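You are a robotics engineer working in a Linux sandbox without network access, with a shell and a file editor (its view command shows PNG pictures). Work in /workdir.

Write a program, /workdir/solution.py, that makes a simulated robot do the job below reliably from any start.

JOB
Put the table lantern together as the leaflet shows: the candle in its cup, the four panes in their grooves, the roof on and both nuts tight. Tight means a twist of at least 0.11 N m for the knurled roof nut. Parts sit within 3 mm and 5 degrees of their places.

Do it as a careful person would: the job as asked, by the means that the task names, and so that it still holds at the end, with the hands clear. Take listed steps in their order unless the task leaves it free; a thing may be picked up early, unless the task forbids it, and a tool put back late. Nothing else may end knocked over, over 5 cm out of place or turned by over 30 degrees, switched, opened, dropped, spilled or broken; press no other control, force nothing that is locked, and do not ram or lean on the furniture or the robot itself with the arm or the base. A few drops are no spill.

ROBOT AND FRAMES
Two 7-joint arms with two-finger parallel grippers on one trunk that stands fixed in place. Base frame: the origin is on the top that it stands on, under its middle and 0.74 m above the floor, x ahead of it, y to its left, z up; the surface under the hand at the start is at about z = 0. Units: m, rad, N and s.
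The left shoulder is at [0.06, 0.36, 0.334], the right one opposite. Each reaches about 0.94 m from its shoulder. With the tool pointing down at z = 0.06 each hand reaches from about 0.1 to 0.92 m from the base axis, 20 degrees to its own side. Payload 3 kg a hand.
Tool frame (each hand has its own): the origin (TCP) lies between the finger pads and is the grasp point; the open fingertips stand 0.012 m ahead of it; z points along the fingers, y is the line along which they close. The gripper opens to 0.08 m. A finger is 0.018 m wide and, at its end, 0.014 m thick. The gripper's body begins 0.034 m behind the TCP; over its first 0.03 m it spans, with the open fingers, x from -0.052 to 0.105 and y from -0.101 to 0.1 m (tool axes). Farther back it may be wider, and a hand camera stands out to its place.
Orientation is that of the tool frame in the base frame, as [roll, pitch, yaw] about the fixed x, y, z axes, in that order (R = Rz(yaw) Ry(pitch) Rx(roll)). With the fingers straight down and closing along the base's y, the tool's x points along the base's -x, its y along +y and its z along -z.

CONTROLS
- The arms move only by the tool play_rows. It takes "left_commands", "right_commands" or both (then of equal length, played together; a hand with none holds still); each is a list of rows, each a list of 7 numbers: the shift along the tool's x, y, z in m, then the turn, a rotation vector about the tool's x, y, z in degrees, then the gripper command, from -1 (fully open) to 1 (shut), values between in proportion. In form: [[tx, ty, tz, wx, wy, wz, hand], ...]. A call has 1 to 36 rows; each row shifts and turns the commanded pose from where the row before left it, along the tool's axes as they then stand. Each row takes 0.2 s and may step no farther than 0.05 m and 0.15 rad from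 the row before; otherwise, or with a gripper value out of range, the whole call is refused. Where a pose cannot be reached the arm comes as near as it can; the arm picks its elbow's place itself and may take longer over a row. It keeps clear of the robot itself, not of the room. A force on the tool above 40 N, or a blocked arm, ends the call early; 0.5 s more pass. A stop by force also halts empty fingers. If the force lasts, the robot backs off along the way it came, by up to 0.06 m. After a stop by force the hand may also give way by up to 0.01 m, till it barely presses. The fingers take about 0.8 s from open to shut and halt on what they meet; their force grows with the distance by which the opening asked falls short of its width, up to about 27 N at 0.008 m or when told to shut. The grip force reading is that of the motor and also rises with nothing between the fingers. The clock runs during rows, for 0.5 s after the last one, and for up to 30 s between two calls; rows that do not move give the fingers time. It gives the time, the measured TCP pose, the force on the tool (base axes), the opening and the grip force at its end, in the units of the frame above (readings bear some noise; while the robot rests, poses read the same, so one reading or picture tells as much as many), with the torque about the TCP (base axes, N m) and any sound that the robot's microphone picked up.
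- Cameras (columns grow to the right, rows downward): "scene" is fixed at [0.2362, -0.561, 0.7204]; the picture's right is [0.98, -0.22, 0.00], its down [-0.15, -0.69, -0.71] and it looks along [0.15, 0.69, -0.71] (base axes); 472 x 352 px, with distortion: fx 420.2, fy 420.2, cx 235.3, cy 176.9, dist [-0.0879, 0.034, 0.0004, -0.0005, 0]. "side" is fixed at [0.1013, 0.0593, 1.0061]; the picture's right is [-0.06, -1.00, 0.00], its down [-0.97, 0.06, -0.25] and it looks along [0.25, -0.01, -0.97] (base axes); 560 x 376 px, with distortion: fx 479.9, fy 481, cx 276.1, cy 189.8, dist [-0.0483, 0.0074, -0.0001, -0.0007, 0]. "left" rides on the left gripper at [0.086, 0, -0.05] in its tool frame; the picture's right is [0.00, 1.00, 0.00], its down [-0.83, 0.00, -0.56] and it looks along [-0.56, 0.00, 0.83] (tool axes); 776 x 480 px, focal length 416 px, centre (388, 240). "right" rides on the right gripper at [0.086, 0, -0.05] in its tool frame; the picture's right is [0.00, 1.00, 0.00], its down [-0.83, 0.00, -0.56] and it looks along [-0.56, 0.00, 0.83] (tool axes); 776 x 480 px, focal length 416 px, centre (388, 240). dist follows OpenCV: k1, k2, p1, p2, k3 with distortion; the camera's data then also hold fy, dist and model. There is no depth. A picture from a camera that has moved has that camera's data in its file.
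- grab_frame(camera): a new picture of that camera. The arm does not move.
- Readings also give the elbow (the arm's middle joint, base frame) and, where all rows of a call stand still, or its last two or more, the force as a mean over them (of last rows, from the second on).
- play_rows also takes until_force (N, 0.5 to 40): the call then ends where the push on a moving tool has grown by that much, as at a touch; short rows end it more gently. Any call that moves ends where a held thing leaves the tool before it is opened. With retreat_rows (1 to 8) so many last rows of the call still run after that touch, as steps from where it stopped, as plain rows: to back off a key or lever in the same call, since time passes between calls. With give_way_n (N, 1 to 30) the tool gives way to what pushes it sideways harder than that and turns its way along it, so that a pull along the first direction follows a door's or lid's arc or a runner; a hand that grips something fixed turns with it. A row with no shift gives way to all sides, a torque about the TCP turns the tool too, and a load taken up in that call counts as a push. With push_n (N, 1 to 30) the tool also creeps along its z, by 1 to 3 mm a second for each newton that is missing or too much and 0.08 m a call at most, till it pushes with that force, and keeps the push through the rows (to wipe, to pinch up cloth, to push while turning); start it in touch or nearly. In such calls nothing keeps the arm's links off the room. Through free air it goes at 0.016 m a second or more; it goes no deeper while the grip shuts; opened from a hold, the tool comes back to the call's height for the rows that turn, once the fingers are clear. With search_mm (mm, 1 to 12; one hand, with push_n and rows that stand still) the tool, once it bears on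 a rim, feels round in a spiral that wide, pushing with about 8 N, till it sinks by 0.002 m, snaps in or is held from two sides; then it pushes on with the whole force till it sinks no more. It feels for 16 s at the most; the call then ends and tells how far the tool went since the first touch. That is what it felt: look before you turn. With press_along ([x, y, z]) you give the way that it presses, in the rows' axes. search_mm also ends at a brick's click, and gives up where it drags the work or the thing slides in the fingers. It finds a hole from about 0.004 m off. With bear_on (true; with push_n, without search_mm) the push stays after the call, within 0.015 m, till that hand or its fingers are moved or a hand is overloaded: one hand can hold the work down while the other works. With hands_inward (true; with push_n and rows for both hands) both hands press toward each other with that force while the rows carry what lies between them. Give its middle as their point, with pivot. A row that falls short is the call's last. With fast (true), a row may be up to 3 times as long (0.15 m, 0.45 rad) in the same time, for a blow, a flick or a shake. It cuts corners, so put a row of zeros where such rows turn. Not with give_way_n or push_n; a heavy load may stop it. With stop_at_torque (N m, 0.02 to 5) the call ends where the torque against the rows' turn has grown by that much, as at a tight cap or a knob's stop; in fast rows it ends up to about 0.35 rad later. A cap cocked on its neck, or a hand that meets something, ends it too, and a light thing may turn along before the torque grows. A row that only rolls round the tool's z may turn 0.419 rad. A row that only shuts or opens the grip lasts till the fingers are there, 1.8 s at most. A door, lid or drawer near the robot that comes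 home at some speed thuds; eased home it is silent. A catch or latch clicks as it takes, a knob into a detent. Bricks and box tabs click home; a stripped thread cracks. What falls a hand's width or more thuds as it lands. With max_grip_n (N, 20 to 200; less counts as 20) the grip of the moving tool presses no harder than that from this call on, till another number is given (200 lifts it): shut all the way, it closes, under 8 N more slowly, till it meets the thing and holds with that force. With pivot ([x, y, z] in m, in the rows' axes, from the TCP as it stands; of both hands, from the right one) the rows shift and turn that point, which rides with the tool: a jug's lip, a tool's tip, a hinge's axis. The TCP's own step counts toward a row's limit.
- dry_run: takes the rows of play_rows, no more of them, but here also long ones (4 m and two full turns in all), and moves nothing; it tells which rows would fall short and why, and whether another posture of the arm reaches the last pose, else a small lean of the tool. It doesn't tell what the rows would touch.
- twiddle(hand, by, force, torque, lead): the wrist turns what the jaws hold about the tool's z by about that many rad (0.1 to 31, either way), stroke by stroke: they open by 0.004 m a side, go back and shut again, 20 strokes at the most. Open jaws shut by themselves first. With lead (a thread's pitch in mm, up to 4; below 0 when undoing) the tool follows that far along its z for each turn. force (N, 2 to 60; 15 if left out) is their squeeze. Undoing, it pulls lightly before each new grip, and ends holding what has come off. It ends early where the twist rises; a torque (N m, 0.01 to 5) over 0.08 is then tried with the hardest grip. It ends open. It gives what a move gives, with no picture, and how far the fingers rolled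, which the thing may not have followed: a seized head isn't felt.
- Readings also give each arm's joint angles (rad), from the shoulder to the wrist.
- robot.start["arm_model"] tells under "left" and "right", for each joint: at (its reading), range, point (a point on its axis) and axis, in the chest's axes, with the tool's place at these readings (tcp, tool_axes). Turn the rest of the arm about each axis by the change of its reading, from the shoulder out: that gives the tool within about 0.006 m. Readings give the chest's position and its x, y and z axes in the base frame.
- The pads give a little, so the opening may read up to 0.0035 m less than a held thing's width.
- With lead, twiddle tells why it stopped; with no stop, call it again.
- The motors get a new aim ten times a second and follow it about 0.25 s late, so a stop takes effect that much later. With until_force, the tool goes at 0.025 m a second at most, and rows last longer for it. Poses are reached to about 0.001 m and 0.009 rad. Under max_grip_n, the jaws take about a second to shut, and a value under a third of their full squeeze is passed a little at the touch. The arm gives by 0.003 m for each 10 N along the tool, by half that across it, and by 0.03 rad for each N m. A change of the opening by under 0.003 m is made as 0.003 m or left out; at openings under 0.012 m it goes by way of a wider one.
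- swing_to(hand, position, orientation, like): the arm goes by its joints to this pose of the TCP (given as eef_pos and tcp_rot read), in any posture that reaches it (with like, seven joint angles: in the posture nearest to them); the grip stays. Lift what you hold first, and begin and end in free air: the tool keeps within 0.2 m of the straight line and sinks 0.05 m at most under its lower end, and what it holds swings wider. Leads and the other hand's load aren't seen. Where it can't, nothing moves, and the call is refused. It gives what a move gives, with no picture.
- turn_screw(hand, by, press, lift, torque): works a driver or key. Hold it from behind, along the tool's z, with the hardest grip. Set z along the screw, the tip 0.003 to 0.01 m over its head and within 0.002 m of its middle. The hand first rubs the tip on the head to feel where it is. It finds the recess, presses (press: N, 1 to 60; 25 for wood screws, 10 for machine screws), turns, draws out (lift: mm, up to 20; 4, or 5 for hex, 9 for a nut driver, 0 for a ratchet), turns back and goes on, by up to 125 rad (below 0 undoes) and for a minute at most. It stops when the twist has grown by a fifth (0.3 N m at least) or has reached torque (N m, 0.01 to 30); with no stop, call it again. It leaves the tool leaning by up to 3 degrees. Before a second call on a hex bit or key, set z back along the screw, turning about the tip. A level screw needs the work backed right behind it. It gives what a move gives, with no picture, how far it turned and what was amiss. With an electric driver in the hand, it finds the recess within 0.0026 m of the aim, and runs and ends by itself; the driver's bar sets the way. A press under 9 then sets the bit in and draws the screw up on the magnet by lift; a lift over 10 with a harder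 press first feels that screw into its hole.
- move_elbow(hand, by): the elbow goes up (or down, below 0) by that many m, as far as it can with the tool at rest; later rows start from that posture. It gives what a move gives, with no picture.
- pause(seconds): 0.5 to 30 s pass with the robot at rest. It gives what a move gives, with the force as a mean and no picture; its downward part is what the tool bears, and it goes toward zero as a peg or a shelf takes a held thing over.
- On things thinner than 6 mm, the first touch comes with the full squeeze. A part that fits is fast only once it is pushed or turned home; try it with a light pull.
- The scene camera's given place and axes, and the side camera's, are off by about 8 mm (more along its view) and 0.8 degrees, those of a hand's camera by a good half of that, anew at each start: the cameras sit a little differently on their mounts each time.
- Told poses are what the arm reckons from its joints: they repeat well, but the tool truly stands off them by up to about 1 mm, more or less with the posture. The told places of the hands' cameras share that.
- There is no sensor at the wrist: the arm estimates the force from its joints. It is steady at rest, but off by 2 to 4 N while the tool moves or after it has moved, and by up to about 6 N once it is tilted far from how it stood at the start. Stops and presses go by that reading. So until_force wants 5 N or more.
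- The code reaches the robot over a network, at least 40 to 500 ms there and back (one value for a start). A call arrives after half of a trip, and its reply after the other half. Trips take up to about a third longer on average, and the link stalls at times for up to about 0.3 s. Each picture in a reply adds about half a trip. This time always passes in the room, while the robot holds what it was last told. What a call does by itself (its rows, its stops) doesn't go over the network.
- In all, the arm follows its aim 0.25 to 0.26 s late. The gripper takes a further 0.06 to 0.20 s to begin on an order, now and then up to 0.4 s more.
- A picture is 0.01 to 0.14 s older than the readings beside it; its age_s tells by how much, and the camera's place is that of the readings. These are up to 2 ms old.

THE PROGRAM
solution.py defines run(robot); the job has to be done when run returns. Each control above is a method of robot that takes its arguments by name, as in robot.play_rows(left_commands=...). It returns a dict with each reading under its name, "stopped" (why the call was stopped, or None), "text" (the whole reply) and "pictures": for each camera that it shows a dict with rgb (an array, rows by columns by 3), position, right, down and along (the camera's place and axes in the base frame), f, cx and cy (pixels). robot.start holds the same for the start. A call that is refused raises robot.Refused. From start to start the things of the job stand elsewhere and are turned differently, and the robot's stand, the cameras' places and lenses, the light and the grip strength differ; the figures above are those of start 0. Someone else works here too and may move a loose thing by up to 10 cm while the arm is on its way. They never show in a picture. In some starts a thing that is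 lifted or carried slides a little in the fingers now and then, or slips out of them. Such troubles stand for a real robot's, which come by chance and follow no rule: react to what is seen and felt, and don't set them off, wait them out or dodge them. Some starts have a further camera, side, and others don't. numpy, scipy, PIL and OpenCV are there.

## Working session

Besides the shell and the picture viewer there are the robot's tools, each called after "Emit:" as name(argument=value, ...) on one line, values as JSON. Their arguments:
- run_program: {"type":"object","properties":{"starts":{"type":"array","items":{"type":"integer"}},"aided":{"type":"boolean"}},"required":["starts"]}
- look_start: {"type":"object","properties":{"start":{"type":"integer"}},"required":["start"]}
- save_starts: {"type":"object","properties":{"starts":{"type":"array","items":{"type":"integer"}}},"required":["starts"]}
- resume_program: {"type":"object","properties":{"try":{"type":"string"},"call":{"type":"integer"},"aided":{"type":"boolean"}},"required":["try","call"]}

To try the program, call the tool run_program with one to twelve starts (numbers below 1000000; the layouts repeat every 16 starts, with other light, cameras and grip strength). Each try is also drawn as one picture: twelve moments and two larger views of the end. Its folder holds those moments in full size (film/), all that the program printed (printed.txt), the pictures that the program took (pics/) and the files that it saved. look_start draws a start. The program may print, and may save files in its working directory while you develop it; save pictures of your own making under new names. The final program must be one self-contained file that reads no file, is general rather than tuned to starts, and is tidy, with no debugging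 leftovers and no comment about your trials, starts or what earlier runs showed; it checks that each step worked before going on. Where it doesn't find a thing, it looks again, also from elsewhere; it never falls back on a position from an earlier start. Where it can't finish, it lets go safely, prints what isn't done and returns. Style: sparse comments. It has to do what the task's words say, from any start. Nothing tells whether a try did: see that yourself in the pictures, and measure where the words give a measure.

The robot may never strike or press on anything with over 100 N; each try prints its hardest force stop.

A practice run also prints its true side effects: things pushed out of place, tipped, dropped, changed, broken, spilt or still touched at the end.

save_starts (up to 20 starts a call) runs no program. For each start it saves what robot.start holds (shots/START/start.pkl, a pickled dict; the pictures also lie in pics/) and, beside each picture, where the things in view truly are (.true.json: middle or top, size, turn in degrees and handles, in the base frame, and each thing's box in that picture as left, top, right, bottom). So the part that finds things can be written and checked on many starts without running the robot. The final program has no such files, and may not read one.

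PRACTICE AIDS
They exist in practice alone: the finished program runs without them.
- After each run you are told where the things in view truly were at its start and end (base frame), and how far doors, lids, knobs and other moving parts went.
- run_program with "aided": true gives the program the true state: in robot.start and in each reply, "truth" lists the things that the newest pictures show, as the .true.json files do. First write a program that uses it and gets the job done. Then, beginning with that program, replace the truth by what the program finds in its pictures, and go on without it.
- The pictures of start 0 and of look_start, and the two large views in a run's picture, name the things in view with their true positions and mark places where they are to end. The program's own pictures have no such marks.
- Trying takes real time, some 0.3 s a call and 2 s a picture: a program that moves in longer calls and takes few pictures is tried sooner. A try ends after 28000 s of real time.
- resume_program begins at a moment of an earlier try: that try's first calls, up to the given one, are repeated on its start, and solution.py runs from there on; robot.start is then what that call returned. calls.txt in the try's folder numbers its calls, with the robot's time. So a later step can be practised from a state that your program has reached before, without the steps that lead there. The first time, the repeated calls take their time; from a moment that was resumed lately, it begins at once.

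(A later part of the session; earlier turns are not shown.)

```bash
cd /workdir && cat dev/p7_work.py dev/p8_run.py
```

```text
# --------------------------------------------------------------------- job

STEPS = (("cup", 1), ("candle", 1), ("pane", 4), ("roof", 1), ("nut", 2))
NUDGES = np.array([(0, 0), (0, 0), (1.2, 0), (-1.2, 0), (0, 1.2), (0, -1.2), (2.4, 0), (-2.4, 0)]) * MM
REGRIP = 8
STROKE, PITCH, RUN_DOWN = np.pi / 4, 0.001, 25
TIGHT = 0.11


class Job(Scene):
    def __init__(self, robot):
        super().__init__(robot)
        self.shunned, self.tight, self.strokes = {hand: [] for hand in HANDS}, [], Counter()
        self.taken = self.seat = None

    def effort(self, hand, tools, opening, without=()):
        """How awkward it is to lower the hand to each of the poses (inf: it can't be done)."""
        chain = self.arms.chain[hand]
        q, cost = chain.solve([*tools, *map(above, tools)])
        cost = cost.reshape(2, -1).sum(0) + 4 * np.abs([tool[2, 0] for tool in tools])
        places = np.unique([tool[:2, 3].round(2) for tool in tools], axis=0)
        bodies = [thing.body for thing in self.things if thing not in without]
        bodies += [(EAVES, roof.T) for roof in self.seated("roof") if roof not in without]
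        things, own = (P[norm(P[:, None, :2] - places).min(1) < 0.3] for P in (cloud(bodies), cloud(ROBOT)))
        wrists = chain.forward(q)[1][:, 5]
        for i in np.flatnonzero(np.isfinite(cost)):
            room, own_room = (clearance(tools[i], wrists[i], opening, P) for P in (things, own))
            cost[i] += 3 * (1 - min(room, own_room) / 0.04) ** 3 if room > 0.002 else np.inf
            cost[i] += 3 * (own_room < 0.003)
        for tool, weight, spread in self.shunned[hand]:
            apart = (tools - tool) * (0.7, 0.7, 0.7, 15) / spread
            cost += weight * np.exp(-(apart ** 2).sum((1, 2)))
        return cost

    @contextmanager
    def trying(self, hand, tool):
        """Where the block fails, poses like this one count as more awkward from then on."""
        try:
            yield
        except Setback:
            self.shunned[hand].append((tool, 2.5, 0.5))
            raise

    def free_seats(self, name):
        return [seat for seat in SEATS[name]
                if all(gap(seat[0], part.local)[0] > 0.02 for part in self.seated(name))]

    def seating(self, hand, kind, holds):
        """Effort of seating a part: per way of holding it, per free seat, per way of facing."""
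        seats = self.free_seats(kind.name)
        tools = [self.frame.T @ S @ inv(held) for held in holds for seat in seats for S in seat]
        return self.effort(hand, tools, kind.width + 0.008).reshape(len(holds), len(seats), -1)

    def plan(self, things):
        """The next thing, its seat, a hand and its best grasps, such that the others stay feasible."""
        kind, seats, best = things[0].kind, self.free_seats(things[0].kind.name), {}
        pane = kind.name == "pane"
        for hand, thing in itertools.product(HANDS, things):
            tools = grasps(thing)
            taking = self.effort(hand, tools, kind.opening, [*things, thing.on] if pane else [thing])
            taking += norm((tools - tools[0])[:, :3, 3] * (60, 60, 150)) + 0.8 * (hand != self.hand)
            holds, which = np.unique([grip_on(thing, tool).round(6) for tool in tools], axis=0, return_inverse=True)
            # What can't go straight to its seat can be set down and taken anew, except a pane.
            seating = np.minimum(self.seating(hand, kind, holds).min(2), np.inf if pane else REGRIP)
            for j, cost in enumerate(taking + seating[which.ravel()].T):
                ranked = [tools[i] for i in np.argsort(cost)[:40] if np.isfinite(cost[i])]
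                option = min(cost.min(), 99), thing, seats[j], hand, ranked
                best[thing, j] = min(best.get((thing, j), option), option, key=lambda o: o[0])
        pairings = [[best[pair] for pair in zip(things, order)]
                    for order in itertools.permutations(range(len(seats)))]
        option = min(min(pairings, key=lambda p: sum(o[0] for o in p)), key=lambda o: o[0])
        dbg('plan', kind.name, round(option[0], 2), option[3], *[x for g in option[4][:1] for x in (g[:3, 3] * 1000, round(facing(g) / DEG), round(-np.arcsin(g[2, 0]) / DEG))])
        return option[1:]

    def hover(self, hand, tool):
        """Bring the hand to the travel height over the pose, with the camera on the spot."""
        upright = down(*tool[:2, 3], TRAVEL, facing(tool))
        backed = tool @ pose((0, 0, (TRAVEL - tool[2, 3]) / tool[2, 2]))
        poses = [tipped(upright, 12 * DEG), upright, backed, above(tool)]
        cost = self.arms.chain[hand].solve(poses)[1] + (0, 0.7, 1, 9)
        with self.trying(hand, tool):
            self.use(hand, tool)
            self.arms.swing(hand, poses[cost.argmin()])

    def holds(self, kind):
        return abs(self.arms.opening(self.hand) - kind.width + 0.0005) < 0.002

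    def sight(self, hand, tool, base):
        """Look at a standing thing from over the tool pose; it and its neighbours must have stayed."""
        views, shots, before = [tool], [], {thing: thing.T for thing in self.things}
        aslant = self.load and self.load.kind.name == "roof"
        if aslant:
            # The roof hides what lies straight below it; from aside only a real move is believed.
            views = [tool @ pose((0, y, 0)) for y in (-0.2, 0.2)]
            views = [view for view in views if view[0, 3] > 0.22
                     and np.isfinite(self.arms.chain[hand].solve(above(view))[1][0])]
        for view in views:
            self.hover(hand, view)
            shots.append(self.arms.look(hand))
        if shots and not self.watch(shots, base):
            if base is not self.frame:
                self.things = [other for other in self.things if base not in (other, other.on)]
            raise Setback(f"the {base.kind.name} isn't where it was")
        if aslant and np.less(gap(before[base], base.T), (0.002, 1.5 * DEG)).all():
            base.local = before[base]
        for thing, T in before.items():
            if not thing.on and gap(T, thing.T)[0] > 0.012:
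                raise Setback(f"the {thing.kind.name} has been moved")
        return shots

    def reachable(self, tools, what):
        """The first of the poses to which the hand can be lowered."""
        for tool in tools:
            if self.arms.reaches(self.hand, above(tool), tool):
                return tool
            dbg('no reach', round(facing(tool) / DEG), round(-np.arcsin(tool[2, 0]) / DEG))
            self.shunned[self.hand].append((tool, 10, 0.06))
        raise Setback(f"the {self.hand} arm doesn't reach the {what} this way")

    def pick(self, name):
        self.find(name)
        thing, self.seat, hand, ranked = self.plan(self.loose(name))
        if not ranked:
            raise Setback(f"no hand can get at the {name}")
        arms, kind, base, offsets = self.arms, thing.kind, thing.on or thing, inv(thing.T) @ ranked
        if name == "roof":
            cost = self.seating(hand, kind, [inv(offsets[0])])[0, 0]
            if cost.min() < REGRIP:
                self.sight(hand, self.frame.T @ self.seat[cost.argmin()] @ offsets[0], self.frame)
        shots = self.sight(hand, ranked[0], base)
        arms.jaws(hand, kind.opening)
        if name == "roof" and holes_shown(shots, thing.T @ flat(0, 0, np.pi / 2)) > holes_shown(shots, thing.T):
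            thing.local = thing.T @ flat(0, 0, np.pi / 2)
            return self.pick(name)
        grasp = self.reachable(thing.T @ offsets, name)
        with self.trying(hand, grasp):
            self.take_hold(thing, grasp)
        self.lift(thing)

    def take_hold(self, thing, grasp):
        arms, hand, base = self.arms, self.hand, thing.on or thing
        arms.go(hand, above(grasp), raised(grasp, 0.12))
        arms.go(hand, raised(grasp, 0.05), step=0.005, until_force=10)
        T, share = fit([arms.look(hand)], *base.body, others=self.hiding(base))
        dbg('near', base.kind.name, (T[:3, 3] - base.T[:3, 3]) * 1000, round(share, 2))
        if share < 0.3:
            raise Setback(f"the {thing.kind.name} isn't under the hand")
        if base is thing:
            grasp, thing.local = T @ inv(thing.T) @ grasp, T
        arms.go(hand, raised(grasp, 0.04), grasp, step=0.005, until_force=10)
        arms.jaws(hand, 0)
        if not self.holds(thing.kind):
            raise Setback(f"the jaws missed the {thing.kind.name}")

    def lift(self, thing):
        """Raise the gripped thing, or put it back where it slides far at once."""
        arms, hand, kind = self.arms, self.hand, thing.kind
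        grasp, held = arms.aim[hand], grip_on(thing, arms.tool(hand))
        if kind.name == "pane":
            shot = arms.look(hand)
            held = inv(shot.tool) @ pane_in_hand(shot, shot.tool @ held, (0.003, 0, 0, 0, 0, 0))
        dbg('held', held[:3, 3] * 1000)
        self.things.remove(thing)
        self.load, self.taken = Thing(kind, held), thing
        arms.go(hand, raised(grasp, 0.03), step=0.01)
        self.regard(arms.look(hand))
        slide = gap(held, self.load.local)[0]
        if slide > 0.006 and self.lower(raised(grasp, slide), 0.01):
            self.let_go(thing.local, thing.on)
            raise Setback(f"the {kind.name} has slid in the fingers")
        arms.go(hand, above(grasp))

    def check_grip(self):
        if not self.holds(self.load.kind):
            raise Setback(f"the {self.load.kind.name} has slipped out")

    def regard(self, shot):
        """Check that the load is still held, and follow a slide in the fingers."""
        self.check_grip()
        kind, T = self.load.kind, shot.tool @ self.load.local
        if kind.name == "pane":
            seen = pane_in_hand(shot, T, (0, 0, 0.01, 0, 0, 0), reach=130)
            seen = pane_in_hand(shot, seen, (0.0007, 0, 0.004, 0, 0.06, 0), (0, PANE_HEIGHT))
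        else:
            seen = slid_down(shot, kind.shape, T)
        if kind.name == "roof":
            tilted, share = fit([shot], ROOF, seen, (0.002, 0, 0.003, 0, 0.05, 0.02), self.bodies(), 10, pivot=shot.tool)
            seen = tilted if share > 0.4 else seen
        dbg('regard', kind.name, (inv(T) @ seen)[:3, 3] * 1000, rotvec(inv(T) @ seen) / DEG)
        if np.greater(gap(T, seen), (0.0015, 2.5 * DEG)).any(): dbg('SLID')
        self.load.local = inv(shot.tool) @ seen

    def lower(self, goal, entry):
        """Lower the load till it bears; tells whether it got to the goal."""
        arms, hand = self.arms, self.hand
        arms.go(hand, raised(goal, entry + 0.017))
        if not arms.move(hand, raised(goal, entry - 0.005), step=0.0015, until_force=8):
            arms.move(hand, raised(goal, -0.004), step=0.004, until_force=8)
        self.check_grip()
        dbg('short by', (arms.tool(hand)[:3, 3] - goal[:3, 3]) * 1000)
        return arms.tool(hand)[2, 3] - goal[2, 3] < np.clip(entry / 3, 0.0023, 0.005)

    def release(self, kind):
        arms, hand = self.arms, self.hand
        arms.jaws(hand, kind.width + 0.012)
        arms.go(hand, raised(arms.aim[hand], 0.03), step=0.01)
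        arms.go(hand, above(arms.aim[hand]))

    def let_go(self, local, on=None):
        thing = Thing(self.load.kind, local, on)
        self.things.append(thing)
        self.load = None
        self.release(thing.kind)
        return thing

    def sharpen(self, shot, seat):
        """Refine the frame's pose from nearby; for a nut, by its stud alone."""
        frame, nut = self.frame, self.load.kind.name == "nut"
        mark = flat(*seat[:2, 3]) if nut else np.eye(4)
        T, share = fit([shot], STUD_END if nut else FRAME, frame.T @ mark, (0.002, 0.002, 0, 0, 0, 0.01 * (not nut)),
                       self.hiding(frame, *self.seated("roof")), reach=12 if nut else 8)
        dbg('near frame', (T @ inv(mark) - frame.T)[:3, 3] * 1000, round(share, 2))
        if share > 0.5:
            frame.local = T @ inv(mark)

    def insert(self, base, seat, entry):
        """Put the load into a seat of the frame or the rack, feeling round where it catches."""
        arms, hand, load = self.arms, self.hand, self.load

        def goal():
            return base.T @ seat @ flat(*nudge) @ inv(load.local)

        for nudge in NUDGES:
            for shot in self.sight(hand, goal(), base):
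                self.regard(shot)
            self.reachable([goal()], f"{load.kind.name}'s seat")
            arms.go(hand, above(goal()), raised(goal(), entry + 0.018))
            shot = arms.look(hand)
            if base is self.frame:
                self.sharpen(shot, seat)
            self.regard(shot)
            if self.lower(goal(), entry):
                return self.let_go(seat, base)
            arms.look(hand)  # dbg
            arms.go(hand, above(arms.aim[hand]), step=0.02)
        self.shunned[hand].append((goal(), 4, 0.5))
        raise Setback(f"the {load.kind.name} doesn't go into its seat")

    def set_down(self):
        """Put the load back in its slot, or else on a free spot of the table."""
        arms, hand, held, kind = self.arms, self.hand, self.load.local, self.load.kind
        if self.taken.on in self.named("rack"):
            seats = [self.taken.local @ flat(0, 0, a) for a in QUARTERS[::2]]
            cost = arms.chain[hand].solve([self.taken.on.T @ S @ inv(held) for S in seats])[1]
            return self.insert(self.taken.on, seats[cost.argmin()], 0.02)
        points = cloud(self.bodies())[:, :2]
        spots = np.array(list(itertools.product(np.arange(0.16, 0.48, 0.02), np.arange(-0.3, 0.31, 0.02))))
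        room = np.array([norm(points - spot).min() for spot in spots]) - kind.shape.half[0, 0]
        score = np.minimum(room, 0.08) - 0.1 * norm(spots - (0.3, 0))
        places = [flat(*spots[i], a) for i in np.argsort(-score)[:8] for a in QUARTERS]
        place = places[self.effort(hand, [T @ inv(held) for T in places], kind.opening).argmin()]
        goal = place @ inv(held)
        dbg('set down', place[:3, 3] * 1000)
        self.hover(hand, goal)
        self.reachable([goal], "free spot")
        arms.go(hand, above(goal))
        if not self.lower(goal, 0.01):
            self.shunned[hand].append((goal, 10, 0.5))
            raise Setback(f"the {kind.name} couldn't be set down")
        self.let_go(place)

    def place(self):
        kind = self.load.kind
        seats = self.free_seats(kind.name)
        cost = self.seating(self.hand, kind, [self.load.local])[0]
        j, k = np.unravel_index((cost + [[2 * (seat is not self.seat)] for seat in seats]).argmin(), cost.shape)
        dbg('seat', kind.name, seats[j][k][:3, 3] * 1000, round(heading(seats[j][k]) / DEG), round(cost[j, k], 2))
        if cost[j, k] > (14 if kind.name == "pane" else REGRIP):
            self.set_down()
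        else:
            self.verify(self.insert(self.frame, seats[j][k], ENTRY[kind.name]))

    def verify(self, part):
        shot = self.arms.look(self.hand)
        T, share = fit([shot], *part.body, (0.003, 0.003, 0, 0, 0, 0.03), self.hiding(part))
        dbg('verify', part.kind.name, (inv(part.T) @ T)[:3, 3] * 1000, round(share, 2), len(outline(shot, *part.body, self.hiding(part), 5)['uv']))
        if share < 0.25:
            self.lose(part)

    def lose(self, part):
        self.things.remove(part)
        raise Setback(f"the {part.kind.name} isn't in its seat")

    def turn(self, axis, start, end, speed):
        """Grip the nut at one angle, turn to the other and let go.

        Returns the twist it withstood and its width at both angles. The axis is drawn to where
        the closed jaws feel the nut.
        """
        arms, hand = self.arms, self.hand

        def feel():
            if not self.holds(KINDS["nut"]):
                raise Setback("the jaws have lost the nut on its stud")
            tool = arms.tool(hand)
            axis[:2, 3] += 0.6 * tool[:2, 1] * (tool[:3, 1] @ (tool - axis)[:3, 3])
            return arms.opening(hand)

        if gap(arms.aim[hand], axis @ flat(0, 0, start))[1] > DEG:
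            arms.go(hand, axis @ flat(0, 0, start), turn=0.4)
        arms.jaws(hand, 0)
        first = feel()
        arms.go(hand, axis @ flat(0, 0, end), turn=speed)
        last, loaded = feel(), arms.twist(hand)
        arms.jaws(hand, 0.028)
        dbg('turned', round(loaded - arms.twist(hand), 2), axis[:2, 3] * 1000)
        return loaded - arms.twist(hand), first, last

    def withstands(self, axis):
        """Whether the nut takes the twist asked for, while its knurls force the slipping jaws apart."""
        felt = np.array([self.turn(axis, a * DEG, (a + 9) * DEG, 0.06) for a in range(-27, 27, 9)])
        widths = felt[:, 1:].ravel()
        dbg('twists', felt[:, 0], widths * 1000)
        return felt[:, 0].max() > TIGHT and (widths - np.minimum.accumulate(widths)).max() > 0.0004

    def tighten(self, nut):
        arms = self.arms
        x, y = nut.local[:2, 3]
        local = down(x, y, POST_TOP + ROOF_PLATE + 0.0168, np.arctan2(-y, -x))
        tools = [self.frame.T @ local @ flat(0, 0, a) for a in np.linspace(-STROKE, STROKE, 5)]
        hand = min(HANDS, key=lambda hand: arms.chain[hand].solve(tools)[1].max() + (hand != self.hand))
        self.sight(hand, tools[2], self.frame)
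        arms.jaws(hand, 0.03)
        axis = self.frame.T @ local
        arms.go(hand, above(axis), raised(axis, 0.025))
        sunk = min(self.strokes[nut] / 4 * PITCH, NUT_RISE)
        T, share = fit([arms.look(hand)], NUT, raised(nut.T, -sunk), (0.003, 0.003, 0, 0, 0, 0), self.hiding(nut), 12)
        dbg('near nut', (T - nut.T)[:3, 3] * 1000, round(share, 2))
        if share < 0.15:
            self.lose(nut)
        if share > 0.4:
            axis[:2, 3] = T[:2, 3]
        arms.go(hand, axis, step=0.004, until_force=10)
        for _ in range(RUN_DOWN + 10):
            self.turn(axis, -STROKE, STROKE, 0.3)
            self.strokes[nut] += 1
            if self.strokes[nut] >= RUN_DOWN and self.withstands(axis):
                self.turn(axis, -STROKE, STROKE, 0.3)
                self.tight.append(nut)
                break
        arms.go(hand, axis, turn=0.4)
        arms.look(hand)  # dbg
        self.release(nut.kind)
        if nut not in self.tight:
            raise Setback("the nut doesn't get tight")

    def retreat(self):
        """Back off to the travel height; what has left the fingers is expected below them."""
        arms, hand, load = self.arms, self.hand, self.load
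        tool = arms.aim[hand] = arms.tool(hand)
        arms.look(hand)  # dbg
        if load and not self.holds(load.kind):
            self.load = None
            T = tool @ load.local
            self.things.append(self.taken if norm((T - self.taken.T)[:2, 3]) < 0.03 else
                               Thing(load.kind, flat(*T[:2, 3], heading(T))))
        elif not load and arms.grip[hand] == 1:
            arms.jaws(hand, arms.opening(hand) + 0.014)
        if tool[2, 3] < TRAVEL - 0.01:
            arms.move(hand, above(tool), step=0.02)

    def step(self, name):
        if name == "nut" and len(self.tight) < len(self.seated("nut")):
            self.tighten(self.seated("nut")[-1])
        elif self.load:
            self.place()
        else:
            self.pick(name)

    def done(self, name):
        return len(self.tight if name == "nut" else self.seated(name))

    def assemble(self):
        self.survey()
        for name, count in STEPS:
            setbacks = 0
            while self.done(name) < count:
                try:
                    self.step(name)
                except Setback as setback:
                    print(setback)
                    dbg('SETBACK', setback)
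                    setbacks += 1
                    self.retreat()
                    if setbacks > 7:
                        raise

    def withdraw(self):
        """Put down what is still held and take the hands clear."""
        for _ in range(4):
            try:
                if self.load:
                    self.set_down()
                for hand in HANDS:
                    self.park(hand)
                return
            except Setback as setback:
                print(setback)
                self.retreat()


def run(robot):
    job = Job(robot)
    try:
        job.assemble()
        print("The lantern is assembled.")
    except Setback as setback:
        missing = [f"{name} ({count - job.done(name)} of {count})" for name, count in STEPS if job.done(name) < count]
        print(f"Gave up: {setback}. Not done: {', '.join(missing)}.")
        dbg('GAVE UP', setback)
    job.withdraw()
```

```bash
cd /workdir && cat dev/p4_arm.py dev/p5_plan.py dev/p6_job.py
```

```text
# -------------------------------------------------------------------- arms

DOWN = np.diag([-1.0, 1.0, -1.0])


def down(x, y, z, yaw):
    """Tool pose with the fingers straight down and the camera looking along the heading yaw."""
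    return pose((x, y, z), rot((0, 0, yaw)) @ DOWN)


def raised(T, dz):
    return pose((0, 0, dz)) @ T


class Setback(Exception):
    """A step didn't work."""


class Chain:
    """Kinematics of one arm, for many postures at once."""

    def __init__(self, model, chest):
        self.at, self.limits = np.array(model["at"]), np.array(model["range"])
        self.points = apply(chest, model["point"])
        self.axes = np.array(model["axis"]) @ chest[:3, :3].T
        self.axes /= norm(self.axes)[:, None]
        self.tool = chest @ pose(model["tcp"], Rotation.from_matrix(
            np.array(model["tool_axes"]).T).as_matrix())
        self.shoulder = self.points[0]

    def forward(self, q):
        """Tool poses, and each joint's point and axis."""
        T = np.tile(np.eye(4), (len(q), 1, 1))
        points, axes = [], []
        for p, a, turn in zip(self.points, self.axes, (q - self.at).T):
            points.append(T[:, :3, :3] @ p + T[:, :3, 3])
            axes.append(T[:, :3, :3] @ a)
            R = rot(turn[:, None] * a)
            T[:, :3, 3] = points[-1] - (T[:, :3, :3] @ R) @ p
            T[:, :3, :3] = T[:, :3, :3] @ R
        return T @ self.tool, np.stack(points, 1), np.stack(axes, 1)

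    def solve(self, targets):
        """Elbow-up postures for the tool poses, and how awkward they are (inf: out of reach)."""
        targets = np.array(targets).reshape(-1, 4, 4)
        seeds = np.array([[0, -0.1, 0, 2.2, -0.25, 0.9, 0], [0, -0.1, 0, 2.2, 0.25, 0.9, 0]])
        goal = np.repeat(targets, len(seeds), axis=0)
        d = goal[:, :3, 3] - self.shoulder
        q = np.tile(seeds, (len(targets), 1))
        q[:, 0] += np.arctan2(d[:, 1], d[:, 0]) * self.axes[0, 2]
        T, _, axes = self.forward(q)
        x, want = T[:, :3, 0], goal[:, :3, 0]
        q[:, 6] = np.arctan2((np.cross(x, want) * axes[:, 6]).sum(1), (x * want).sum(1))
        low, high = self.limits.T
        ease = np.array([0, 0, 1.0, 0, 0.5, 0, 0])
        for i in range(60):
            q[:, 6] = wrap(q[:, 6] - self.limits[6].mean()) + self.limits[6].mean()
            T, points, axes = self.forward(q)
            error = np.hstack([goal[:, :3, 3] - T[:, :3, 3], 0.3 * Rotation.from_matrix(
                goal[:, :3, :3] @ T[:, :3, :3].transpose(0, 2, 1)).as_rotvec()])
            J = np.concatenate([np.cross(axes, T[:, None, :3, 3] - points), 0.3 * axes], 2)
            beyond = q - np.clip(q, low + 0.16, high - 0.16)
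            soft = (ease + 200 * (beyond != 0) * (np.arange(7) < 6)) * (1e-4 if i < 50 else 0)
            pull = np.where(beyond != 0, beyond, q) * soft
            H = J @ J.transpose(0, 2, 1) + (soft + 3e-4)[:, :, None] * np.eye(7)
            step = np.linalg.solve(H, J @ error[..., None] - pull[..., None])[..., 0]
            q += step / np.maximum(1, np.abs(step).max(1) / 0.25)[:, None]
        margin = np.minimum(q - low, high - q).min(1)
        cost = q ** 2 @ ease + 8 * np.maximum(0, 0.4 - margin) ** 2 + np.maximum(0, 1.4 - q[:, 3])
        cost[(norm(error) > 5e-4) | (margin < 0.01)] = np.inf
        best = cost.reshape(len(targets), -1).argmin(1) + len(seeds) * np.arange(len(targets))
        return q[best], cost[best]


def camera_pose(picture):
    axes = np.column_stack([picture[k] for k in ("right", "down", "along")])
    return pose(picture["position"], Rotation.from_matrix(axes).as_matrix())


class Arms:
    """The robot's controls in terms of poses in the base frame."""

    def __init__(self, robot):
        self.robot, self.now = robot, robot.start
        chest = pose(self.now["chest position"], np.array(self.now["chest axes"]).T)
        self.chain = {h: Chain(self.now["arm_model"][h], chest) for h in HANDS}
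        self.aim = {h: self.tool(h) for h in HANDS}
        self.grip = dict.fromkeys(HANDS, -1.0)
        self.told = {h: inv(self.tool(h)) @ camera_pose(self.now["pictures"][h]) for h in HANDS}
        self.mounts = {h: self.told[h].copy() for h in HANDS}

    def tool(self, hand):
        return pose(self.now[hand + "_eef_pos"],
                    Rotation.from_euler("xyz", self.now[hand + "_tcp_rot"]).as_matrix())

    def joints(self, hand):
        return np.array(self.now[hand + "_joint angles"])

    def opening(self, hand):
        return self.now[hand + "_opening"]

    def twist(self, hand):
        return self.now[hand + "_torque"][2]

    def call(self, control, **arguments):
        try:
            self.now = getattr(self.robot, control)(**arguments)
        except self.robot.Refused as refusal:
            raise Setback(f"{control} was refused: {refusal}") from None
        return self.now["stopped"]

    def rows(self, hand, goals, step, turn):
        rows, A = [], self.aim[hand]
        for B in goals:
            shift, spin = B[:3, 3] - A[:3, 3], rotvec(inv(A) @ B)
            n = int(max(norm(shift) / step, norm(spin) / turn)) + 1
            for i in range(n):
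                local = shift @ A[:3, :3] @ rot(spin * i / n) / n
                rows.append([float(v) for v in (*local, *(spin / n / DEG), self.grip[hand])])
            A = B
        return rows

    def move(self, hand, *goals, step=0.03, turn=0.12, **options):
        """Straight lines through the goals; returns why it was stopped, if it was."""
        rows = self.rows(hand, goals, step, turn)
        for i in range(0, len(rows), 36):
            stopped = self.call("play_rows", **{hand + "_commands": rows[i:i + 36]}, **options)
            if stopped:
                break
        distance, angle = gap(self.tool(hand), goals[-1])
        arrived = not stopped and distance < 0.004 and angle < 0.03
        self.aim[hand] = goals[-1] if arrived else self.tool(hand)
        return stopped or (None if arrived else "fell short")

    def go(self, hand, *goals, **options):
        stopped = self.move(hand, *goals, **options)
        if stopped:
            raise Setback(f"the {hand} arm stopped: {stopped}")

    def reaches(self, hand, *goals):
        rows = self.rows(hand, goals, 0.25, 1.0)
        return "fall short" not in self.robot.dry_run(**{hand + "_commands": rows})["text"]

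    def swing(self, hand, goal, like=None):
        """Go by the joints; long ways in halves."""
        chain = self.chain[hand]
        if like is None:
            (like,), (cost,) = chain.solve(goal)
            if np.isinf(cost):
                raise Setback(f"a place is out of the {hand} arm's reach")
        half = (self.joints(hand) + like) / 2
        between, middle = chain.forward(half[None])[0][0], (self.aim[hand] + goal)[:3, 3] / 2
        if norm(between[:3, 3] - middle) > 0.15:
            self.swing(hand, raised(between, max(0, middle[2] - between[2, 3])), half)
            return self.swing(hand, goal, like)
        try:
            stopped = self.call(
                "swing_to", hand=hand, position=goal[:3, 3].tolist(), like=like.tolist(),
                orientation=Rotation.from_matrix(goal[:3, :3]).as_euler("xyz").tolist())
        except Setback:
            # Close to the other arm only straight rows are taken, and they may end a little short.
            dbg('swing refused')
            stopped = self.move(hand, pose(middle, between[:3, :3]), goal)
        self.aim[hand] = self.tool(hand) if stopped else goal
        if np.greater(gap(self.aim[hand], goal), (0.04, 0.2)).any():
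            raise Setback(f"the {hand} arm stopped: {stopped}")

    def jaws(self, hand, opening, **options):
        self.grip[hand] = float(np.clip(1 - opening / 0.04, -1, 1))
        row = [0.0] * 6 + [self.grip[hand]]
        self.call("play_rows", **{hand + "_commands": [row] * 2}, **options)
        return self.opening(hand)

    def look(self, hand):
        picture = self.robot.grab_frame(camera=hand)["pictures"][hand]
        tool = camera_pose(picture) @ inv(self.told[hand])
        return Shot(hand, picture, tool, self.opening(hand), self.mounts)

    def viewpoint(self, hand, target, yaw, pitch, distance):
        """Tool pose whose camera looks at the target, pitched down by that angle."""
        along = np.array([np.cos(yaw) * np.cos(pitch), np.sin(yaw) * np.cos(pitch), -np.sin(pitch)])
        right = np.array([-np.sin(yaw), np.cos(yaw), 0])
        axes = np.column_stack([right, np.cross(along, right), along])
        return pose(target - distance * along, axes) @ inv(self.told[hand])



# ---------------------------------------------------------------- planning

TRAVEL, CROWDED = 0.32, 0.28
SIDE = {"left": 1, "right": -1}
OTHER = {"left": "right", "right": "left"}


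@dataclass(eq=False)
class Thing:
    """A thing and its pose, which is relative to the frame or the rack where it sits in one."""
    kind: Kind
    local: np.ndarray
    on: "Thing" = None

    @property
    def T(self):
        return self.on.T @ self.local if self.on else self.local

    @property
    def body(self):
        return self.kind.shape, self.T


def cloud(bodies):
    return np.vstack([np.zeros((0, 3))] + [apply(T, shape.points) for shape, T in bodies])


def clearance(tool, wrist, opening, points):
    """How near the hand and the wrist come to the points."""
    y = opening / 2
    # Columns along the fingers, in the tool frame: middle, half widths, front end.
    columns = [(0, 0, 0.023, 0.103, -0.034), (0, 0, 0.03, 0.098, -0.07), (0.0275, 0, 0.0795, 0.017, -0.043),
               (0, 0, 0.046, 0.026, -0.102), (0, -0.026, 0.038, 0.068, -0.102)]
    for s in (-1, 1):
        columns += [(0, s * (y + 0.0075), 0.011, 0.0075, 0.012), (0, s * (y + 0.014), 0.014, 0.014, -0.012)]
    P = apply(inv(tool), points)
    P = P[(norm(P[:, :2]) < 0.22) & (P[:, 2] < 0.05)]
    outside = [np.column_stack([np.abs(P[:, :2] - c[:2]) - c[2:4], P[:, 2] - c[4]]) for c in columns]
    Q = P - apply(inv(tool), wrist)
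    outside.append(np.column_stack([norm(Q[:, :2]) - 0.085, Q[:, 2] - 0.06]))
    return min((norm(np.maximum(0, d)) + np.minimum(0, d.max(1))).min(initial=0.04) for d in outside)


def tipped(tool, angle):
    return tool @ pose(R=rot((0, angle, 0)))


def above(tool):
    return raised(tool, TRAVEL - tool[2, 3])


def facing(tool):
    return np.arctan2(-tool[0, 1], tool[1, 1])


def grasps(thing):
    """Tool poses that take the thing from above, some leaning about the line the jaws close on."""
    if thing.kind.name == "pane":
        turns = 0, 180
        ways = [(lean, shift, rise) for rise in (0, 7) for lean, shift in ((0, 0), (12, 0), (0, 15), (0, -15))]
    else:
        turns = range(0, 360, 5)
        ways = [(lean, 0, 0) for lean in (0, -10, 10, -20, 20, -25, 33)]
    offsets = [tipped(pose(np.array([shift - 0.2 * lean, 0, -rise - min(0.13 * abs(lean), 3)]) * MM), lean * DEG)
               for lean, shift, rise in ways]
    return [thing.T @ down(0, 0, thing.kind.height, turn * DEG) @ offset for turn in turns for offset in offsets]


def grip_on(thing, tool):
    """The thing's pose in the frame of the tool that grips it; all but the roof face as the tool does."""
    T = thing.T if thing.kind.name == "roof" else flat(*thing.T[:2, 3], facing(tool), thing.T[2, 3])
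    held = inv(tool) @ T
    held[1, 3] = 0
    return held


QUARTERS = np.arange(4) * np.pi / 2
NUT_RISE = 0.0053
# Per kind its seats in the frame, and per seat the ways in which the part may face.
SEATS = {
    "cup": [[flat(0, 0, a, FLOOR) for a in QUARTERS]],
    "candle": [[flat(0, 0, a, FLOOR + CUP_FLOOR) for a in QUARTERS]],
    "pane": [[flat(0, 0, a) @ flat(0, GROOVE, b, FLOOR) for b in QUARTERS[::2]] for a in QUARTERS],
    "roof": [[flat(0, 0, a, POST_TOP) for a in QUARTERS[::2]]],
    "nut": [[flat(0, 0, a) @ flat(-STUD, -STUD, b * DEG, POST_TOP + ROOF_PLATE + NUT_RISE)
             for b in (15, 45, 75)] for a in QUARTERS[::2]]}
# How far each part travels from its first possible touch to its seat.
ENTRY = {"cup": 0.007, "candle": CUP_HEIGHT - CUP_FLOOR, "pane": POST_TOP - FLOOR,
         "roof": STUD_TOP - POST_TOP, "nut": 0.005}

# ------------------------------------------------------------------- scene

COUNT = {"frame": 1, "leaflet": 1, "rack": 1, "roof": 1, "candle": 1, "cup": 1, "nut": 2}
VIEWS = (((0.2, 0.12, 0, 92, 0.55), (0.36, 0.12, 0, 82, 0.62)),
         ((0.2, 0.24, -50, 88, 0.5), (0.42, 0.26, 0, 85, 0.5), (0.42, -0.02, -30, 85, 0.5),
          (0.14, 0.04, -110, 80, 0.5)))


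class Scene:
    """What stands where, as the hands' cameras show it."""

    def __init__(self, robot):
        self.arms = Arms(robot)
        self.things = []
        self.frame = self.hand = self.load = None

    def named(self, name):
        return [thing for thing in self.things if thing.kind.name == name]

    def seated(self, name):
        return [thing for thing in self.named(name) if thing.on is self.frame]

    def loose(self, name):
        return [thing for thing in self.named(name) if thing.on is not self.frame]

    def bodies(self, *without):
        return ROBOT + [thing.body for thing in self.things if thing not in without]

    def hiding(self, *without):
        """All that may hide a thing in the working hand's picture."""
        carried = [(self.load.kind.shape, self.arms.tool(self.hand) @ self.load.local)] if self.load else []
        return self.bodies(*without) + carried

    def park(self, hand, bearing=0.0):
        """Raise the arm out of the way, with the narrow side of its shoulder turned to that bearing."""
        chain = self.arms.chain[hand]
        turn = np.clip(bearing, -1.3, 1.3) * chain.axes[0, 2]
        q = np.array([turn, -0.35, -turn, 0.8, 0, 1.3, 0])
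        if np.abs(self.arms.joints(hand) - q).max() > 0.15:
            if norm((self.arms.aim[OTHER[hand]][:3, 3] - chain.shoulder)[:2]) < CROWDED:
                self.park(OTHER[hand])
            self.arms.swing(hand, chain.forward(q[None])[0][0], q)

    def use(self, hand, tool=None):
        """Make room for this hand, also at that pose."""
        other = OTHER[hand]
        d = np.array([1, 0]) if tool is None else (tool[:3, 3] - self.arms.chain[other].shoulder)[:2]
        if norm(d) < CROWDED:
            x, y = d - tool[:2, 1] * np.clip(d @ tool[:2, 1], -0.06, 0.06)
            self.park(other, np.arctan2(y, x))
        elif self.hand == other:
            self.park(other)
        self.hand = hand

    def overview(self, hand, views):
        self.use(hand)
        shots = []
        for x, y, yaw, pitch, distance in views:
            target = np.array([x, y * SIDE[hand], 0])
            tool = self.arms.viewpoint(hand, target, yaw * SIDE[hand] * DEG, pitch * DEG, distance)
            try:
                self.arms.swing(hand, tool)
            except Setback as setback:
                dbg('view', setback)
                continue
            shots.append(self.arms.look(hand))
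        return shots

    def calibrate(self, hand, overview):
        """Find the frame, and the camera's place on its mount by turning the hand over it."""
        arms = self.arms
        for T in [T for T, score in candidates(overview, KINDS["frame"], ROBOT)[:2] if score > 0.85]:
            yaws = wrap(heading(T), np.pi / 2) - SIDE[hand] * np.array([0, 80, 160, 220]) * DEG
            arms.swing(hand, down(*T[:2, 3], TRAVEL, yaws[0]))
            shots = []
            for yaw in yaws:
                arms.go(hand, down(*T[:2, 3], 0.22, yaw), turn=0.14)
                shots.append(arms.look(hand))
            arms.go(hand, above(arms.aim[hand]))
            T, share = fit(shots + overview, FRAME, circled(shots, T), reach=5, mount=True)
            dbg('calibrated', hand, T[:3, 3] * 1000, heading(T) / DEG, share, arms.mounts[hand][:3, 3] * 1000, [round(studs_shown(shots, T @ flat(0, 0, a)), 2) for a in (0, np.pi / 2)])
            if share > 0.7:
                self.frame = Thing(KINDS["frame"], T)
                return True
            arms.mounts[hand] = arms.told[hand].copy()
        return False

    def survey(self):
        for hand in HANDS:
            self.arms.go(hand, raised(self.arms.aim[hand], max(0.02, 0.4 - self.arms.aim[hand][2, 3])))
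            self.park(hand)
        shots = []
        for hand in HANDS:
            for views in VIEWS * 2:
                overview = self.overview(hand, views)
                if self.calibrate(hand, overview):
                    break
            else:
                raise Setback("the frame wasn't found")
            shots += overview
        self.things = [self.frame]
        self.discover(shots)

    def discover(self, shots):
        """Add the things that are missing, where the shots show them."""
        for name, count in COUNT.items():
            missing = count - len(self.named(name))
            for T in search(shots, KINDS[name], self.bodies())[:missing] if missing else ():
                thing = Thing(KINDS[name], T)
                self.things.append(thing)
                dbg('found', name, T[:3, 3] * 1000, round(heading(T) / DEG, 1))
                if name == "rack":
                    self.things += [Thing(KINDS["pane"], pose((0, y, SLOT_FLOOR)), thing)
                                    for y in SLOTS[len(self.seated("pane")):]]

    def find(self, name):
        for views in VIEWS:
            for hand in sorted(HANDS, key=lambda hand: hand != self.hand):
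                if not self.loose(name):
                    self.discover(self.overview(hand, views))
        if not self.loose(name):
            raise Setback(f"no {name} was found")

    def track(self, thing, shots):
        """Fit a standing thing anew, around its place if it was moved; tells whether it is there.

        A covered frame is followed by its roof.
        """
        top = next((roof for roof in self.named("roof") if roof.on is thing), thing)
        kind, level, before = top.kind, top.T[2, 3], thing.local

        def places():
            yield before
            others = self.hiding(thing, *(part for part in self.things if part.on is thing))
            for T, _ in candidates(shots, kind, others, before[:2, 3], 0.13, level):
                turn = wrap(heading(T) - heading(before), kind.period) if kind.period else 0
                yield flat(*T[:2, 3], heading(before) + turn)

        for thing.local in places():
            T, share = fit(shots, kind.shape, raised(thing.local, level), others=self.hiding(top), reach=10)
            dbg('track', thing.kind.name, T[:3, 3] * 1000, round(heading(T) / DEG, 2), 'moved', (T[:3, 3] - before[:3, 3]) * 1000, round(share, 2))
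            if share > 0.5:
                thing.local = raised(T, -level)
                return True
        thing.local = before
        return False

    def watch(self, shots, target):
        """Bring the target and its neighbours up to date; tells whether the target is there."""
        there = self.track(target, shots)
        for thing in self.things:
            if thing is not target and not thing.on and gap(thing.T, target.T)[0] < 0.25:
                offsets = np.concatenate([find_edges(shot, outline(shot, *thing.body, self.hiding(thing), 3), 4)
                                          for shot in shots])
                if len(offsets) > 25 and np.isfinite(offsets).mean() < 0.3:
                    self.track(thing, shots)
        return there
```

```bash
cd /workdir && cat dev/debug.py dev/t9.py dev/t10.py dev/sub.py dev/sum.py; echo ------; cat dev/v11.py; echo -----; cat dev/l24.py; echo ----; cat dev/lib.py; ls runs | tail -3; ls runs/031
```

```text
# ---- DEV ONLY ----
import pickle
np.set_printoptions(precision=2, suppress=True, linewidth=200)
LOG = []
_dbg = []
def dbg(*a):
    _dbg.append(' '.join(str(x) for x in a))
_look, _call, _init = Arms.look, Arms.call, Arms.__init__
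class _Spy:
    def __init__(s, robot): s._r = robot; s.n = 0; s.pic = None
    def __getattr__(s, k):
        v = getattr(s._r, k)
        if k in ('start', 'Refused'): return v
        def f(**a):
            s.n += 1
            r = v(**a)
            if k == 'grab_frame': s.pic = r
            return r
        return f
def _i(self, robot):
    _init(self, _Spy(robot))
def _l(self, hand, *a, **k):
    sh = _look(self, hand, *a, **k); r = self.robot.pic; p = r['pictures'][hand]
    import inspect
    tag = '/'.join(f.function for f in inspect.stack()[1:4][::-1])
    LOG.append(dict(hand=hand, pic={k: v for k, v in p.items() if k != 'rgb'}, jpg=cv2.imencode('.jpg', np.asarray(p['rgb']), [cv2.IMWRITE_JPEG_QUALITY, 98, cv2.IMWRITE_JPEG_SAMPLING_FACTOR, cv2.IMWRITE_JPEG_SAMPLING_FACTOR_444])[1] if KEEP_RGB else None, tool=sh.tool.copy(), opening=sh.opening, truth=r.get('truth'), tag=tag, call=self.robot.n, time=self.now['time'], mounts={h: m.copy() for h, m in self.mounts.items()}, told=self.told))
    sh.number = len(LOG) - 1
    dbg(f'   pic {sh.number} call {self.robot.n} {hand} {tag}')
    return sh
def _c(self, control, **a):
    st = _call(self, control, **a)
    h = a.get('hand') or ('left' if 'left_commands' in a else 'right')
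    T = self.tool(h)
    opts = {k: v for k, v in a.items() if not k.endswith('commands') and k not in ('hand', 'position', 'orientation', 'like')}
    dbg(f'   [{self.robot.n} {self.now["time"]}] {control} {h} {opts or ""} p', T[:3, 3] * 1000, 'r', rotvec(T[:3, :3] @ DOWN) / DEG, 'F', np.array(self.now[h + '_contact_force']), 'M', self.now[h + '_torque'], 'open', self.opening(h), self.now[h + '_gripper_force'], 'q', self.joints(h), st or '')
    extra = [l for l in self.now['text'].split('\n') if not l.startswith(('time', 'left_', 'right_', 'chest', 'left joints', 'right joints'))]
    if extra: dbg('      >>', extra)
    return st
KEEP_RGB = True
Arms.__init__, Arms.look, Arms.call = _i, _l, _c
def save_log():
    pickle.dump(LOG, open('log.pkl', 'wb'))
    open('debug.txt', 'w').write('\n'.join(_dbg) + '\n')
import base64
def snap(J, name, **extra):
    A = J.arms
    st = dict(mounts=A.mounts, told=A.told, aim=A.aim, grip=A.grip, busy=J.busy, call=A.robot.n, chain={h: vars(A.chain[h]) for h in HANDS},
              things=[(t.kind.name, t.T, J.seated.get(t)) for t in J.things], extra=extra)
    open(f'state_{name}.txt', 'w').write(base64.b64encode(pickle.dumps(st)).decode())
    dbg('SNAP', name, 'call', A.robot.n)
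def restore(robot, text):
    st = pickle.loads(base64.b64decode(text))
    def init(self, robot):
        self.robot, self.now = _Spy(robot), robot.start
        self.robot.n = st['call']
        self.chain = {h: Chain.__new__(Chain) for h in HANDS}
        for h in HANDS: vars(self.chain[h]).update(st['chain'][h])
        self.mounts, self.told, self.aim, self.grip = st['mounts'], st['told'], st['aim'], st['grip']
    Arms.__init__ = init
    J = Job(robot); J.busy = st['busy']
    for n, T, S in st['things']:
        t = Thing(KINDS[n], T); J.things.append(t)
        if S is not None: J.seated[t] = S
        if n == 'frame': J.frame = t
    return J, st['extra']
_run = run
def run(robot):
    try:
        _run(robot)
    finally:
        save_log()
def _skip(self, nut):
    self.tight.append(nut)
Job.tighten = _skip
def sub(f, a, b):
    f = '/workdir/dev/' + f
    s = open(f).read(); assert s.count(a) == 1, (f, a, s.count(a)); open(f, 'w').write(s.replace(a, b))
# one short line per part of a run
import re,sys
for run in sys.argv[1:]:
    print('==',run); line=''; strokes=0
    for l in open(run+'/debug.txt'):
        l=re.sub(r' +',' ',l.strip()).replace('[ ','[').replace(' ]',']')
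        v=lambda k=0:[float(x) for x in re.findall(r'\[([^\]]*)\]',l)[k].split()]
        if l.startswith('calibrated'): line+=' cal %.2f'%float(re.search(r'] \S+ (\S+) ',l).group(1))
        if l.startswith('found'): line+=' '+l.split()[1][:3]
        if l.startswith('plan'):
            print(line); w=l.split(); line=f'{w[1]} {w[3][0]} {w[2]} f{w[-2]} L{w[-1]}:'
        if l.startswith('near frame'): line+=' nf(%.1f,%.1f;%s)'%(*v()[:2],l.split()[-1])
        elif l.startswith('near'): line+=' n(%.1f,%.1f;%s)'%(*v()[:2],l.split()[-1])
        if l.startswith('regard'): last=l
        if l.startswith('SLID'): line+=' SLID'+last.split(' ',2)[2]
        if l.startswith('short'): line+=' sh(%.1f,%.1f,%.1f)'%tuple(v())
        if l.startswith('verify'): line+=' v'+l.split()[-2]
        if l.startswith('track') and float(l.split()[-1])<0.7: line+=f' tr-{l.split()[1]}{l.split()[-1]}'
        if l.startswith('no reach'): line+='x'
        if l.startswith('turned'): strokes+=1
        if l.startswith('twists'): line+=' tw%d(%.2f,%.1f)'%(strokes-6,max(v()),max(v(1))-min(v(1))); strokes=0
        if l.startswith(('SETBACK','GAVE','set down')): line+=' <'+l+'>'
    print(line)
------
from lib import *
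ims=[]
for run in sys.argv[1:]:
    L=pickle.load(open(run+'/log.pkl','rb'))
    for i,name,l in lines(run):
        if l.startswith('track rack'): T=flat(*vec(l)[:2]*MM,float(l[l.index(']')+1:].split()[0])*DEG)
        if l.startswith('near rack') and float(l.split()[-1])<0.43:
            ims.append(overlay(shot_of(L[i]),[(RACK,T)],scale=1,reach=6))
montage(ims[:4],2)
-----
# roof in hand
from lib import *
V={r:lambda sh,T,B,r=r:max((fit([sh],ROOF,T@pose((0,0,-s)),(0.002,0.001,0.003,0.04,0.05,0.03),B,r,pivot=sh.tool) for s in (0,0.004,-0.004)),key=lambda f:f[1]) for r in (16,26)}
V['one26']=lambda sh,T,B:fit([sh],ROOF,T,(0.002,0.001,0.003,0.04,0.05,0.03),B,26,pivot=sh.tool)
R={k:[] for k in V}
for run in sys.argv[1:]:
    L=pickle.load(open(run+'/log.pkl','rb'))
    for i,name,l in lines(run):
        if l.startswith('track roof'): yaw=float(l[l.index(']')+1:].split()[0])*DEG
        if name=='roof' and l.startswith('held'):
            h=inv(L[i]['tool'])@flat(0,0,yaw); h[:3,3]=vec(l)*MM; H={k:h for k in V}; n=0
        if name=='roof' and l.startswith('regard'):
            sh=shot_of(L[i]); t=[t for t in L[i]['truth'] if t['name'].endswith('roof')][0]; B=true_bodies(L,i,('roof',sh.tool[:3,3])); out=[]; n+=1
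            for k in V:
                T,share=V[k](sh,sh.tool@H[k],B); H[k]=inv(sh.tool)@T
                e=np.r_[sh.tool[:3,:3].T@(apply(T,(0,0,0.0285))-t['centre'])*1000,np.arccos(T[2,2])/DEG-t['tilt'],wrap(heading(T)-t['yaw']*DEG,np.pi/2)/DEG,share]
                R[k].append(e); out.append(' '.join(f'{x:4.1f}' for x in e))
            if run.endswith('30') and n<8: print(i,*out,sep=' | ')
for k in V: print(k,len(R[k]),np.mean(R[k],0),np.std(R[k],0),np.abs(R[k]).max(0))
----
import glob, os, pickle, sys
_d = os.path.dirname(os.path.abspath(__file__))
def dbg(*a): print(*a)
open('/tmp/all.py', 'w').write(''.join(open(_f).read() for _f in sorted(glob.glob(_d + '/p[0-9]*.py'))))
exec(compile(open('/tmp/all.py').read(), '/tmp/all.py', 'exec'))
np.set_printoptions(precision=2, suppress=True, linewidth=200)
TOLD = {'left': pose(np.array([84.7, -1.25, -50.35]) * MM, Rotation.from_euler('xyz', [-34.2, 0, 90], degrees=True).as_matrix()),
        'right': pose(np.array([86.15, 0.2, -50.75]) * MM, Rotation.from_euler('xyz', [-34.2, 0, 90], degrees=True).as_matrix())}
def campose(p):
    C = np.column_stack([p['right'], p['down'], p['along']]); U, _, V = np.linalg.svd(C)
    return pose(p['position'], U @ V)
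def load_old(path, mounts):
    out = {}
    for d in pickle.load(open(path, 'rb')):
        if d['cam'] in HANDS:
            out[d['tag']] = Shot(d['cam'], d, campose(d) @ inv(TOLD[d['cam']]), d['state'][d['cam'] + '_opening'], mounts)
    return out
def picture(shot, gamma=0.7):
    return (np.clip(shot.rgb * shot.table / 255, 0, 1) ** gamma * 255).astype(np.uint8)[:, :, ::-1].copy()
def overlay(shot, bodies, scale=2, reach=4, step=5, crop=None, gamma=0.7):
    im = cv2.resize(picture(shot, gamma), None, fx=scale, fy=scale, interpolation=cv2.INTER_CUBIC)
    alluv = []
    for i, (shape, T) in enumerate(bodies):
        pts = outline(shot, shape, T, bodies[:i] + bodies[i + 1:], step)
        off = find_edges(shot, pts, reach)
        alluv.append(pts['uv'])
        for uv, o in zip(pts['uv'], off):
            c = (0, 0, 255) if np.isnan(o) else (0, 255, 0) if abs(o) < 1 else (255, 255, 0)
            cv2.circle(im, tuple(np.round(((uv + 0.5) * scale - 0.5) * 16).astype(int)), 16, c, -1, cv2.LINE_AA, 4)
    if crop:
        uv = np.vstack(alluv); c = ((uv.min(0) + uv.max(0)) / 2 * scale) if len(uv) else np.array(im.shape[1::-1]) / 2
        im = cv2.getRectSubPix(im, crop, (float(round(c[0])), float(round(c[1]))))
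    return im
def montage(ims, n, path='/workdir/my/a.png'):
    ims = list(ims)
    while len(ims) % n: ims.append(ims[0] * 0)
    cv2.imwrite(path, np.vstack([np.hstack(ims[i:i + n]) for i in range(0, len(ims), n)]))
def load(path, mounts=None):
    L = pickle.load(open(path + '/log.pkl', 'rb')); out = []
    for d in L:
        m = mounts if mounts is not None else d['mounts']
        if mounts is not None and not mounts: mounts.update({h: d['told'][h].copy() for h in HANDS})
        sh = Shot(d['hand'], {**d['pic'], 'rgb': cv2.imdecode(d['jpg'], -1)}, d['tool'], d['opening'], m)
        sh.d = d; out.append(sh)
    return out
def truth(start):
    T = {}
    for f in glob.glob(f'/workdir/shots/{start % 16}/pics/*.true.json'):
        import json
        for th in json.load(open(f))['things']: T[(th['name'], tuple(th['centre']))] = th
    return list(T.values())
def plot(x, curves, marks=(), title='', size=(420, 220), lim=(-0.2, 1.6)):
    im = np.full((size[1], size[0], 3), 255, np.uint8)
    X = lambda v: (np.asarray(v) - x[0]) / (x[-1] - x[0]) * size[0]; Y = lambda v: (lim[1] - np.asarray(v)) / (lim[1] - lim[0]) * size[1]
    for y in np.arange(0, lim[1], 0.5): cv2.line(im, (0, int(Y(y))), (size[0], int(Y(y))), (220, 220, 220))
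    for m in marks: cv2.line(im, (int(X(m)), 0), (int(X(m)), size[1]), (0, 200, 200))
    for c, col in zip(curves, ((0, 0, 255), (0, 160, 0), (255, 0, 0), (0, 0, 0), (200, 0, 200))):
        cv2.polylines(im, [np.column_stack([X(x), Y(c)]).astype(np.int32)], False, col)
    cv2.putText(im, title, (5, 15), 0, 0.5, (0, 0, 0)); im[:, -1] = im[-1] = 0
    return im
def shot_of(d):
    return Shot(d['hand'], {**d['pic'], 'rgb': cv2.imdecode(d['jpg'], -1)}, d['tool'], d['opening'], d['mounts'])
def lines(run):
    import re
    cur = name = None
    for l in open(run + '/debug.txt'):
        m = re.match(r'   pic (\d+)', l)
        if m: cur = int(m.group(1))
        if l.startswith('plan'): name = l.split()[1]
        yield cur, name, l
def vec(l, k=0):
    import re
    return np.array(re.findall(r'\[([^\]]*)\]', l)[k].split(), float)
HALF = {'cup': 13, 'nut': 7, 'candle': 39, 'roof': 28.5, 'pane': 59.5, 'frame': 76, 'rack': 13, 'leaflet': 133}
def true_bodies(L, i, far_from=None):
    out = {}
    for d in L[:i + 1]:
        seen = {}
        for t in d['truth'] or []:
            n = t['name'].split()[-1]
            if n in HALF and (d is L[i] or n in ('frame', 'rack', 'leaflet')): seen.setdefault(n, []).append(t)
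        out.update(seen)
    return ROBOT + [(KINDS[n].shape, flat(*t['centre'][:2], t['yaw'] * DEG, t['centre'][2] - HALF[n] * MM)) for n, ts in out.items() for t in ts
                    if far_from is None or n != far_from[0] or norm((t['centre'] - far_from[1])[:2]) > 0.03]
031_start29
031_start30
031_start31ls: cannot access 'runs/031': No such file or directory
```

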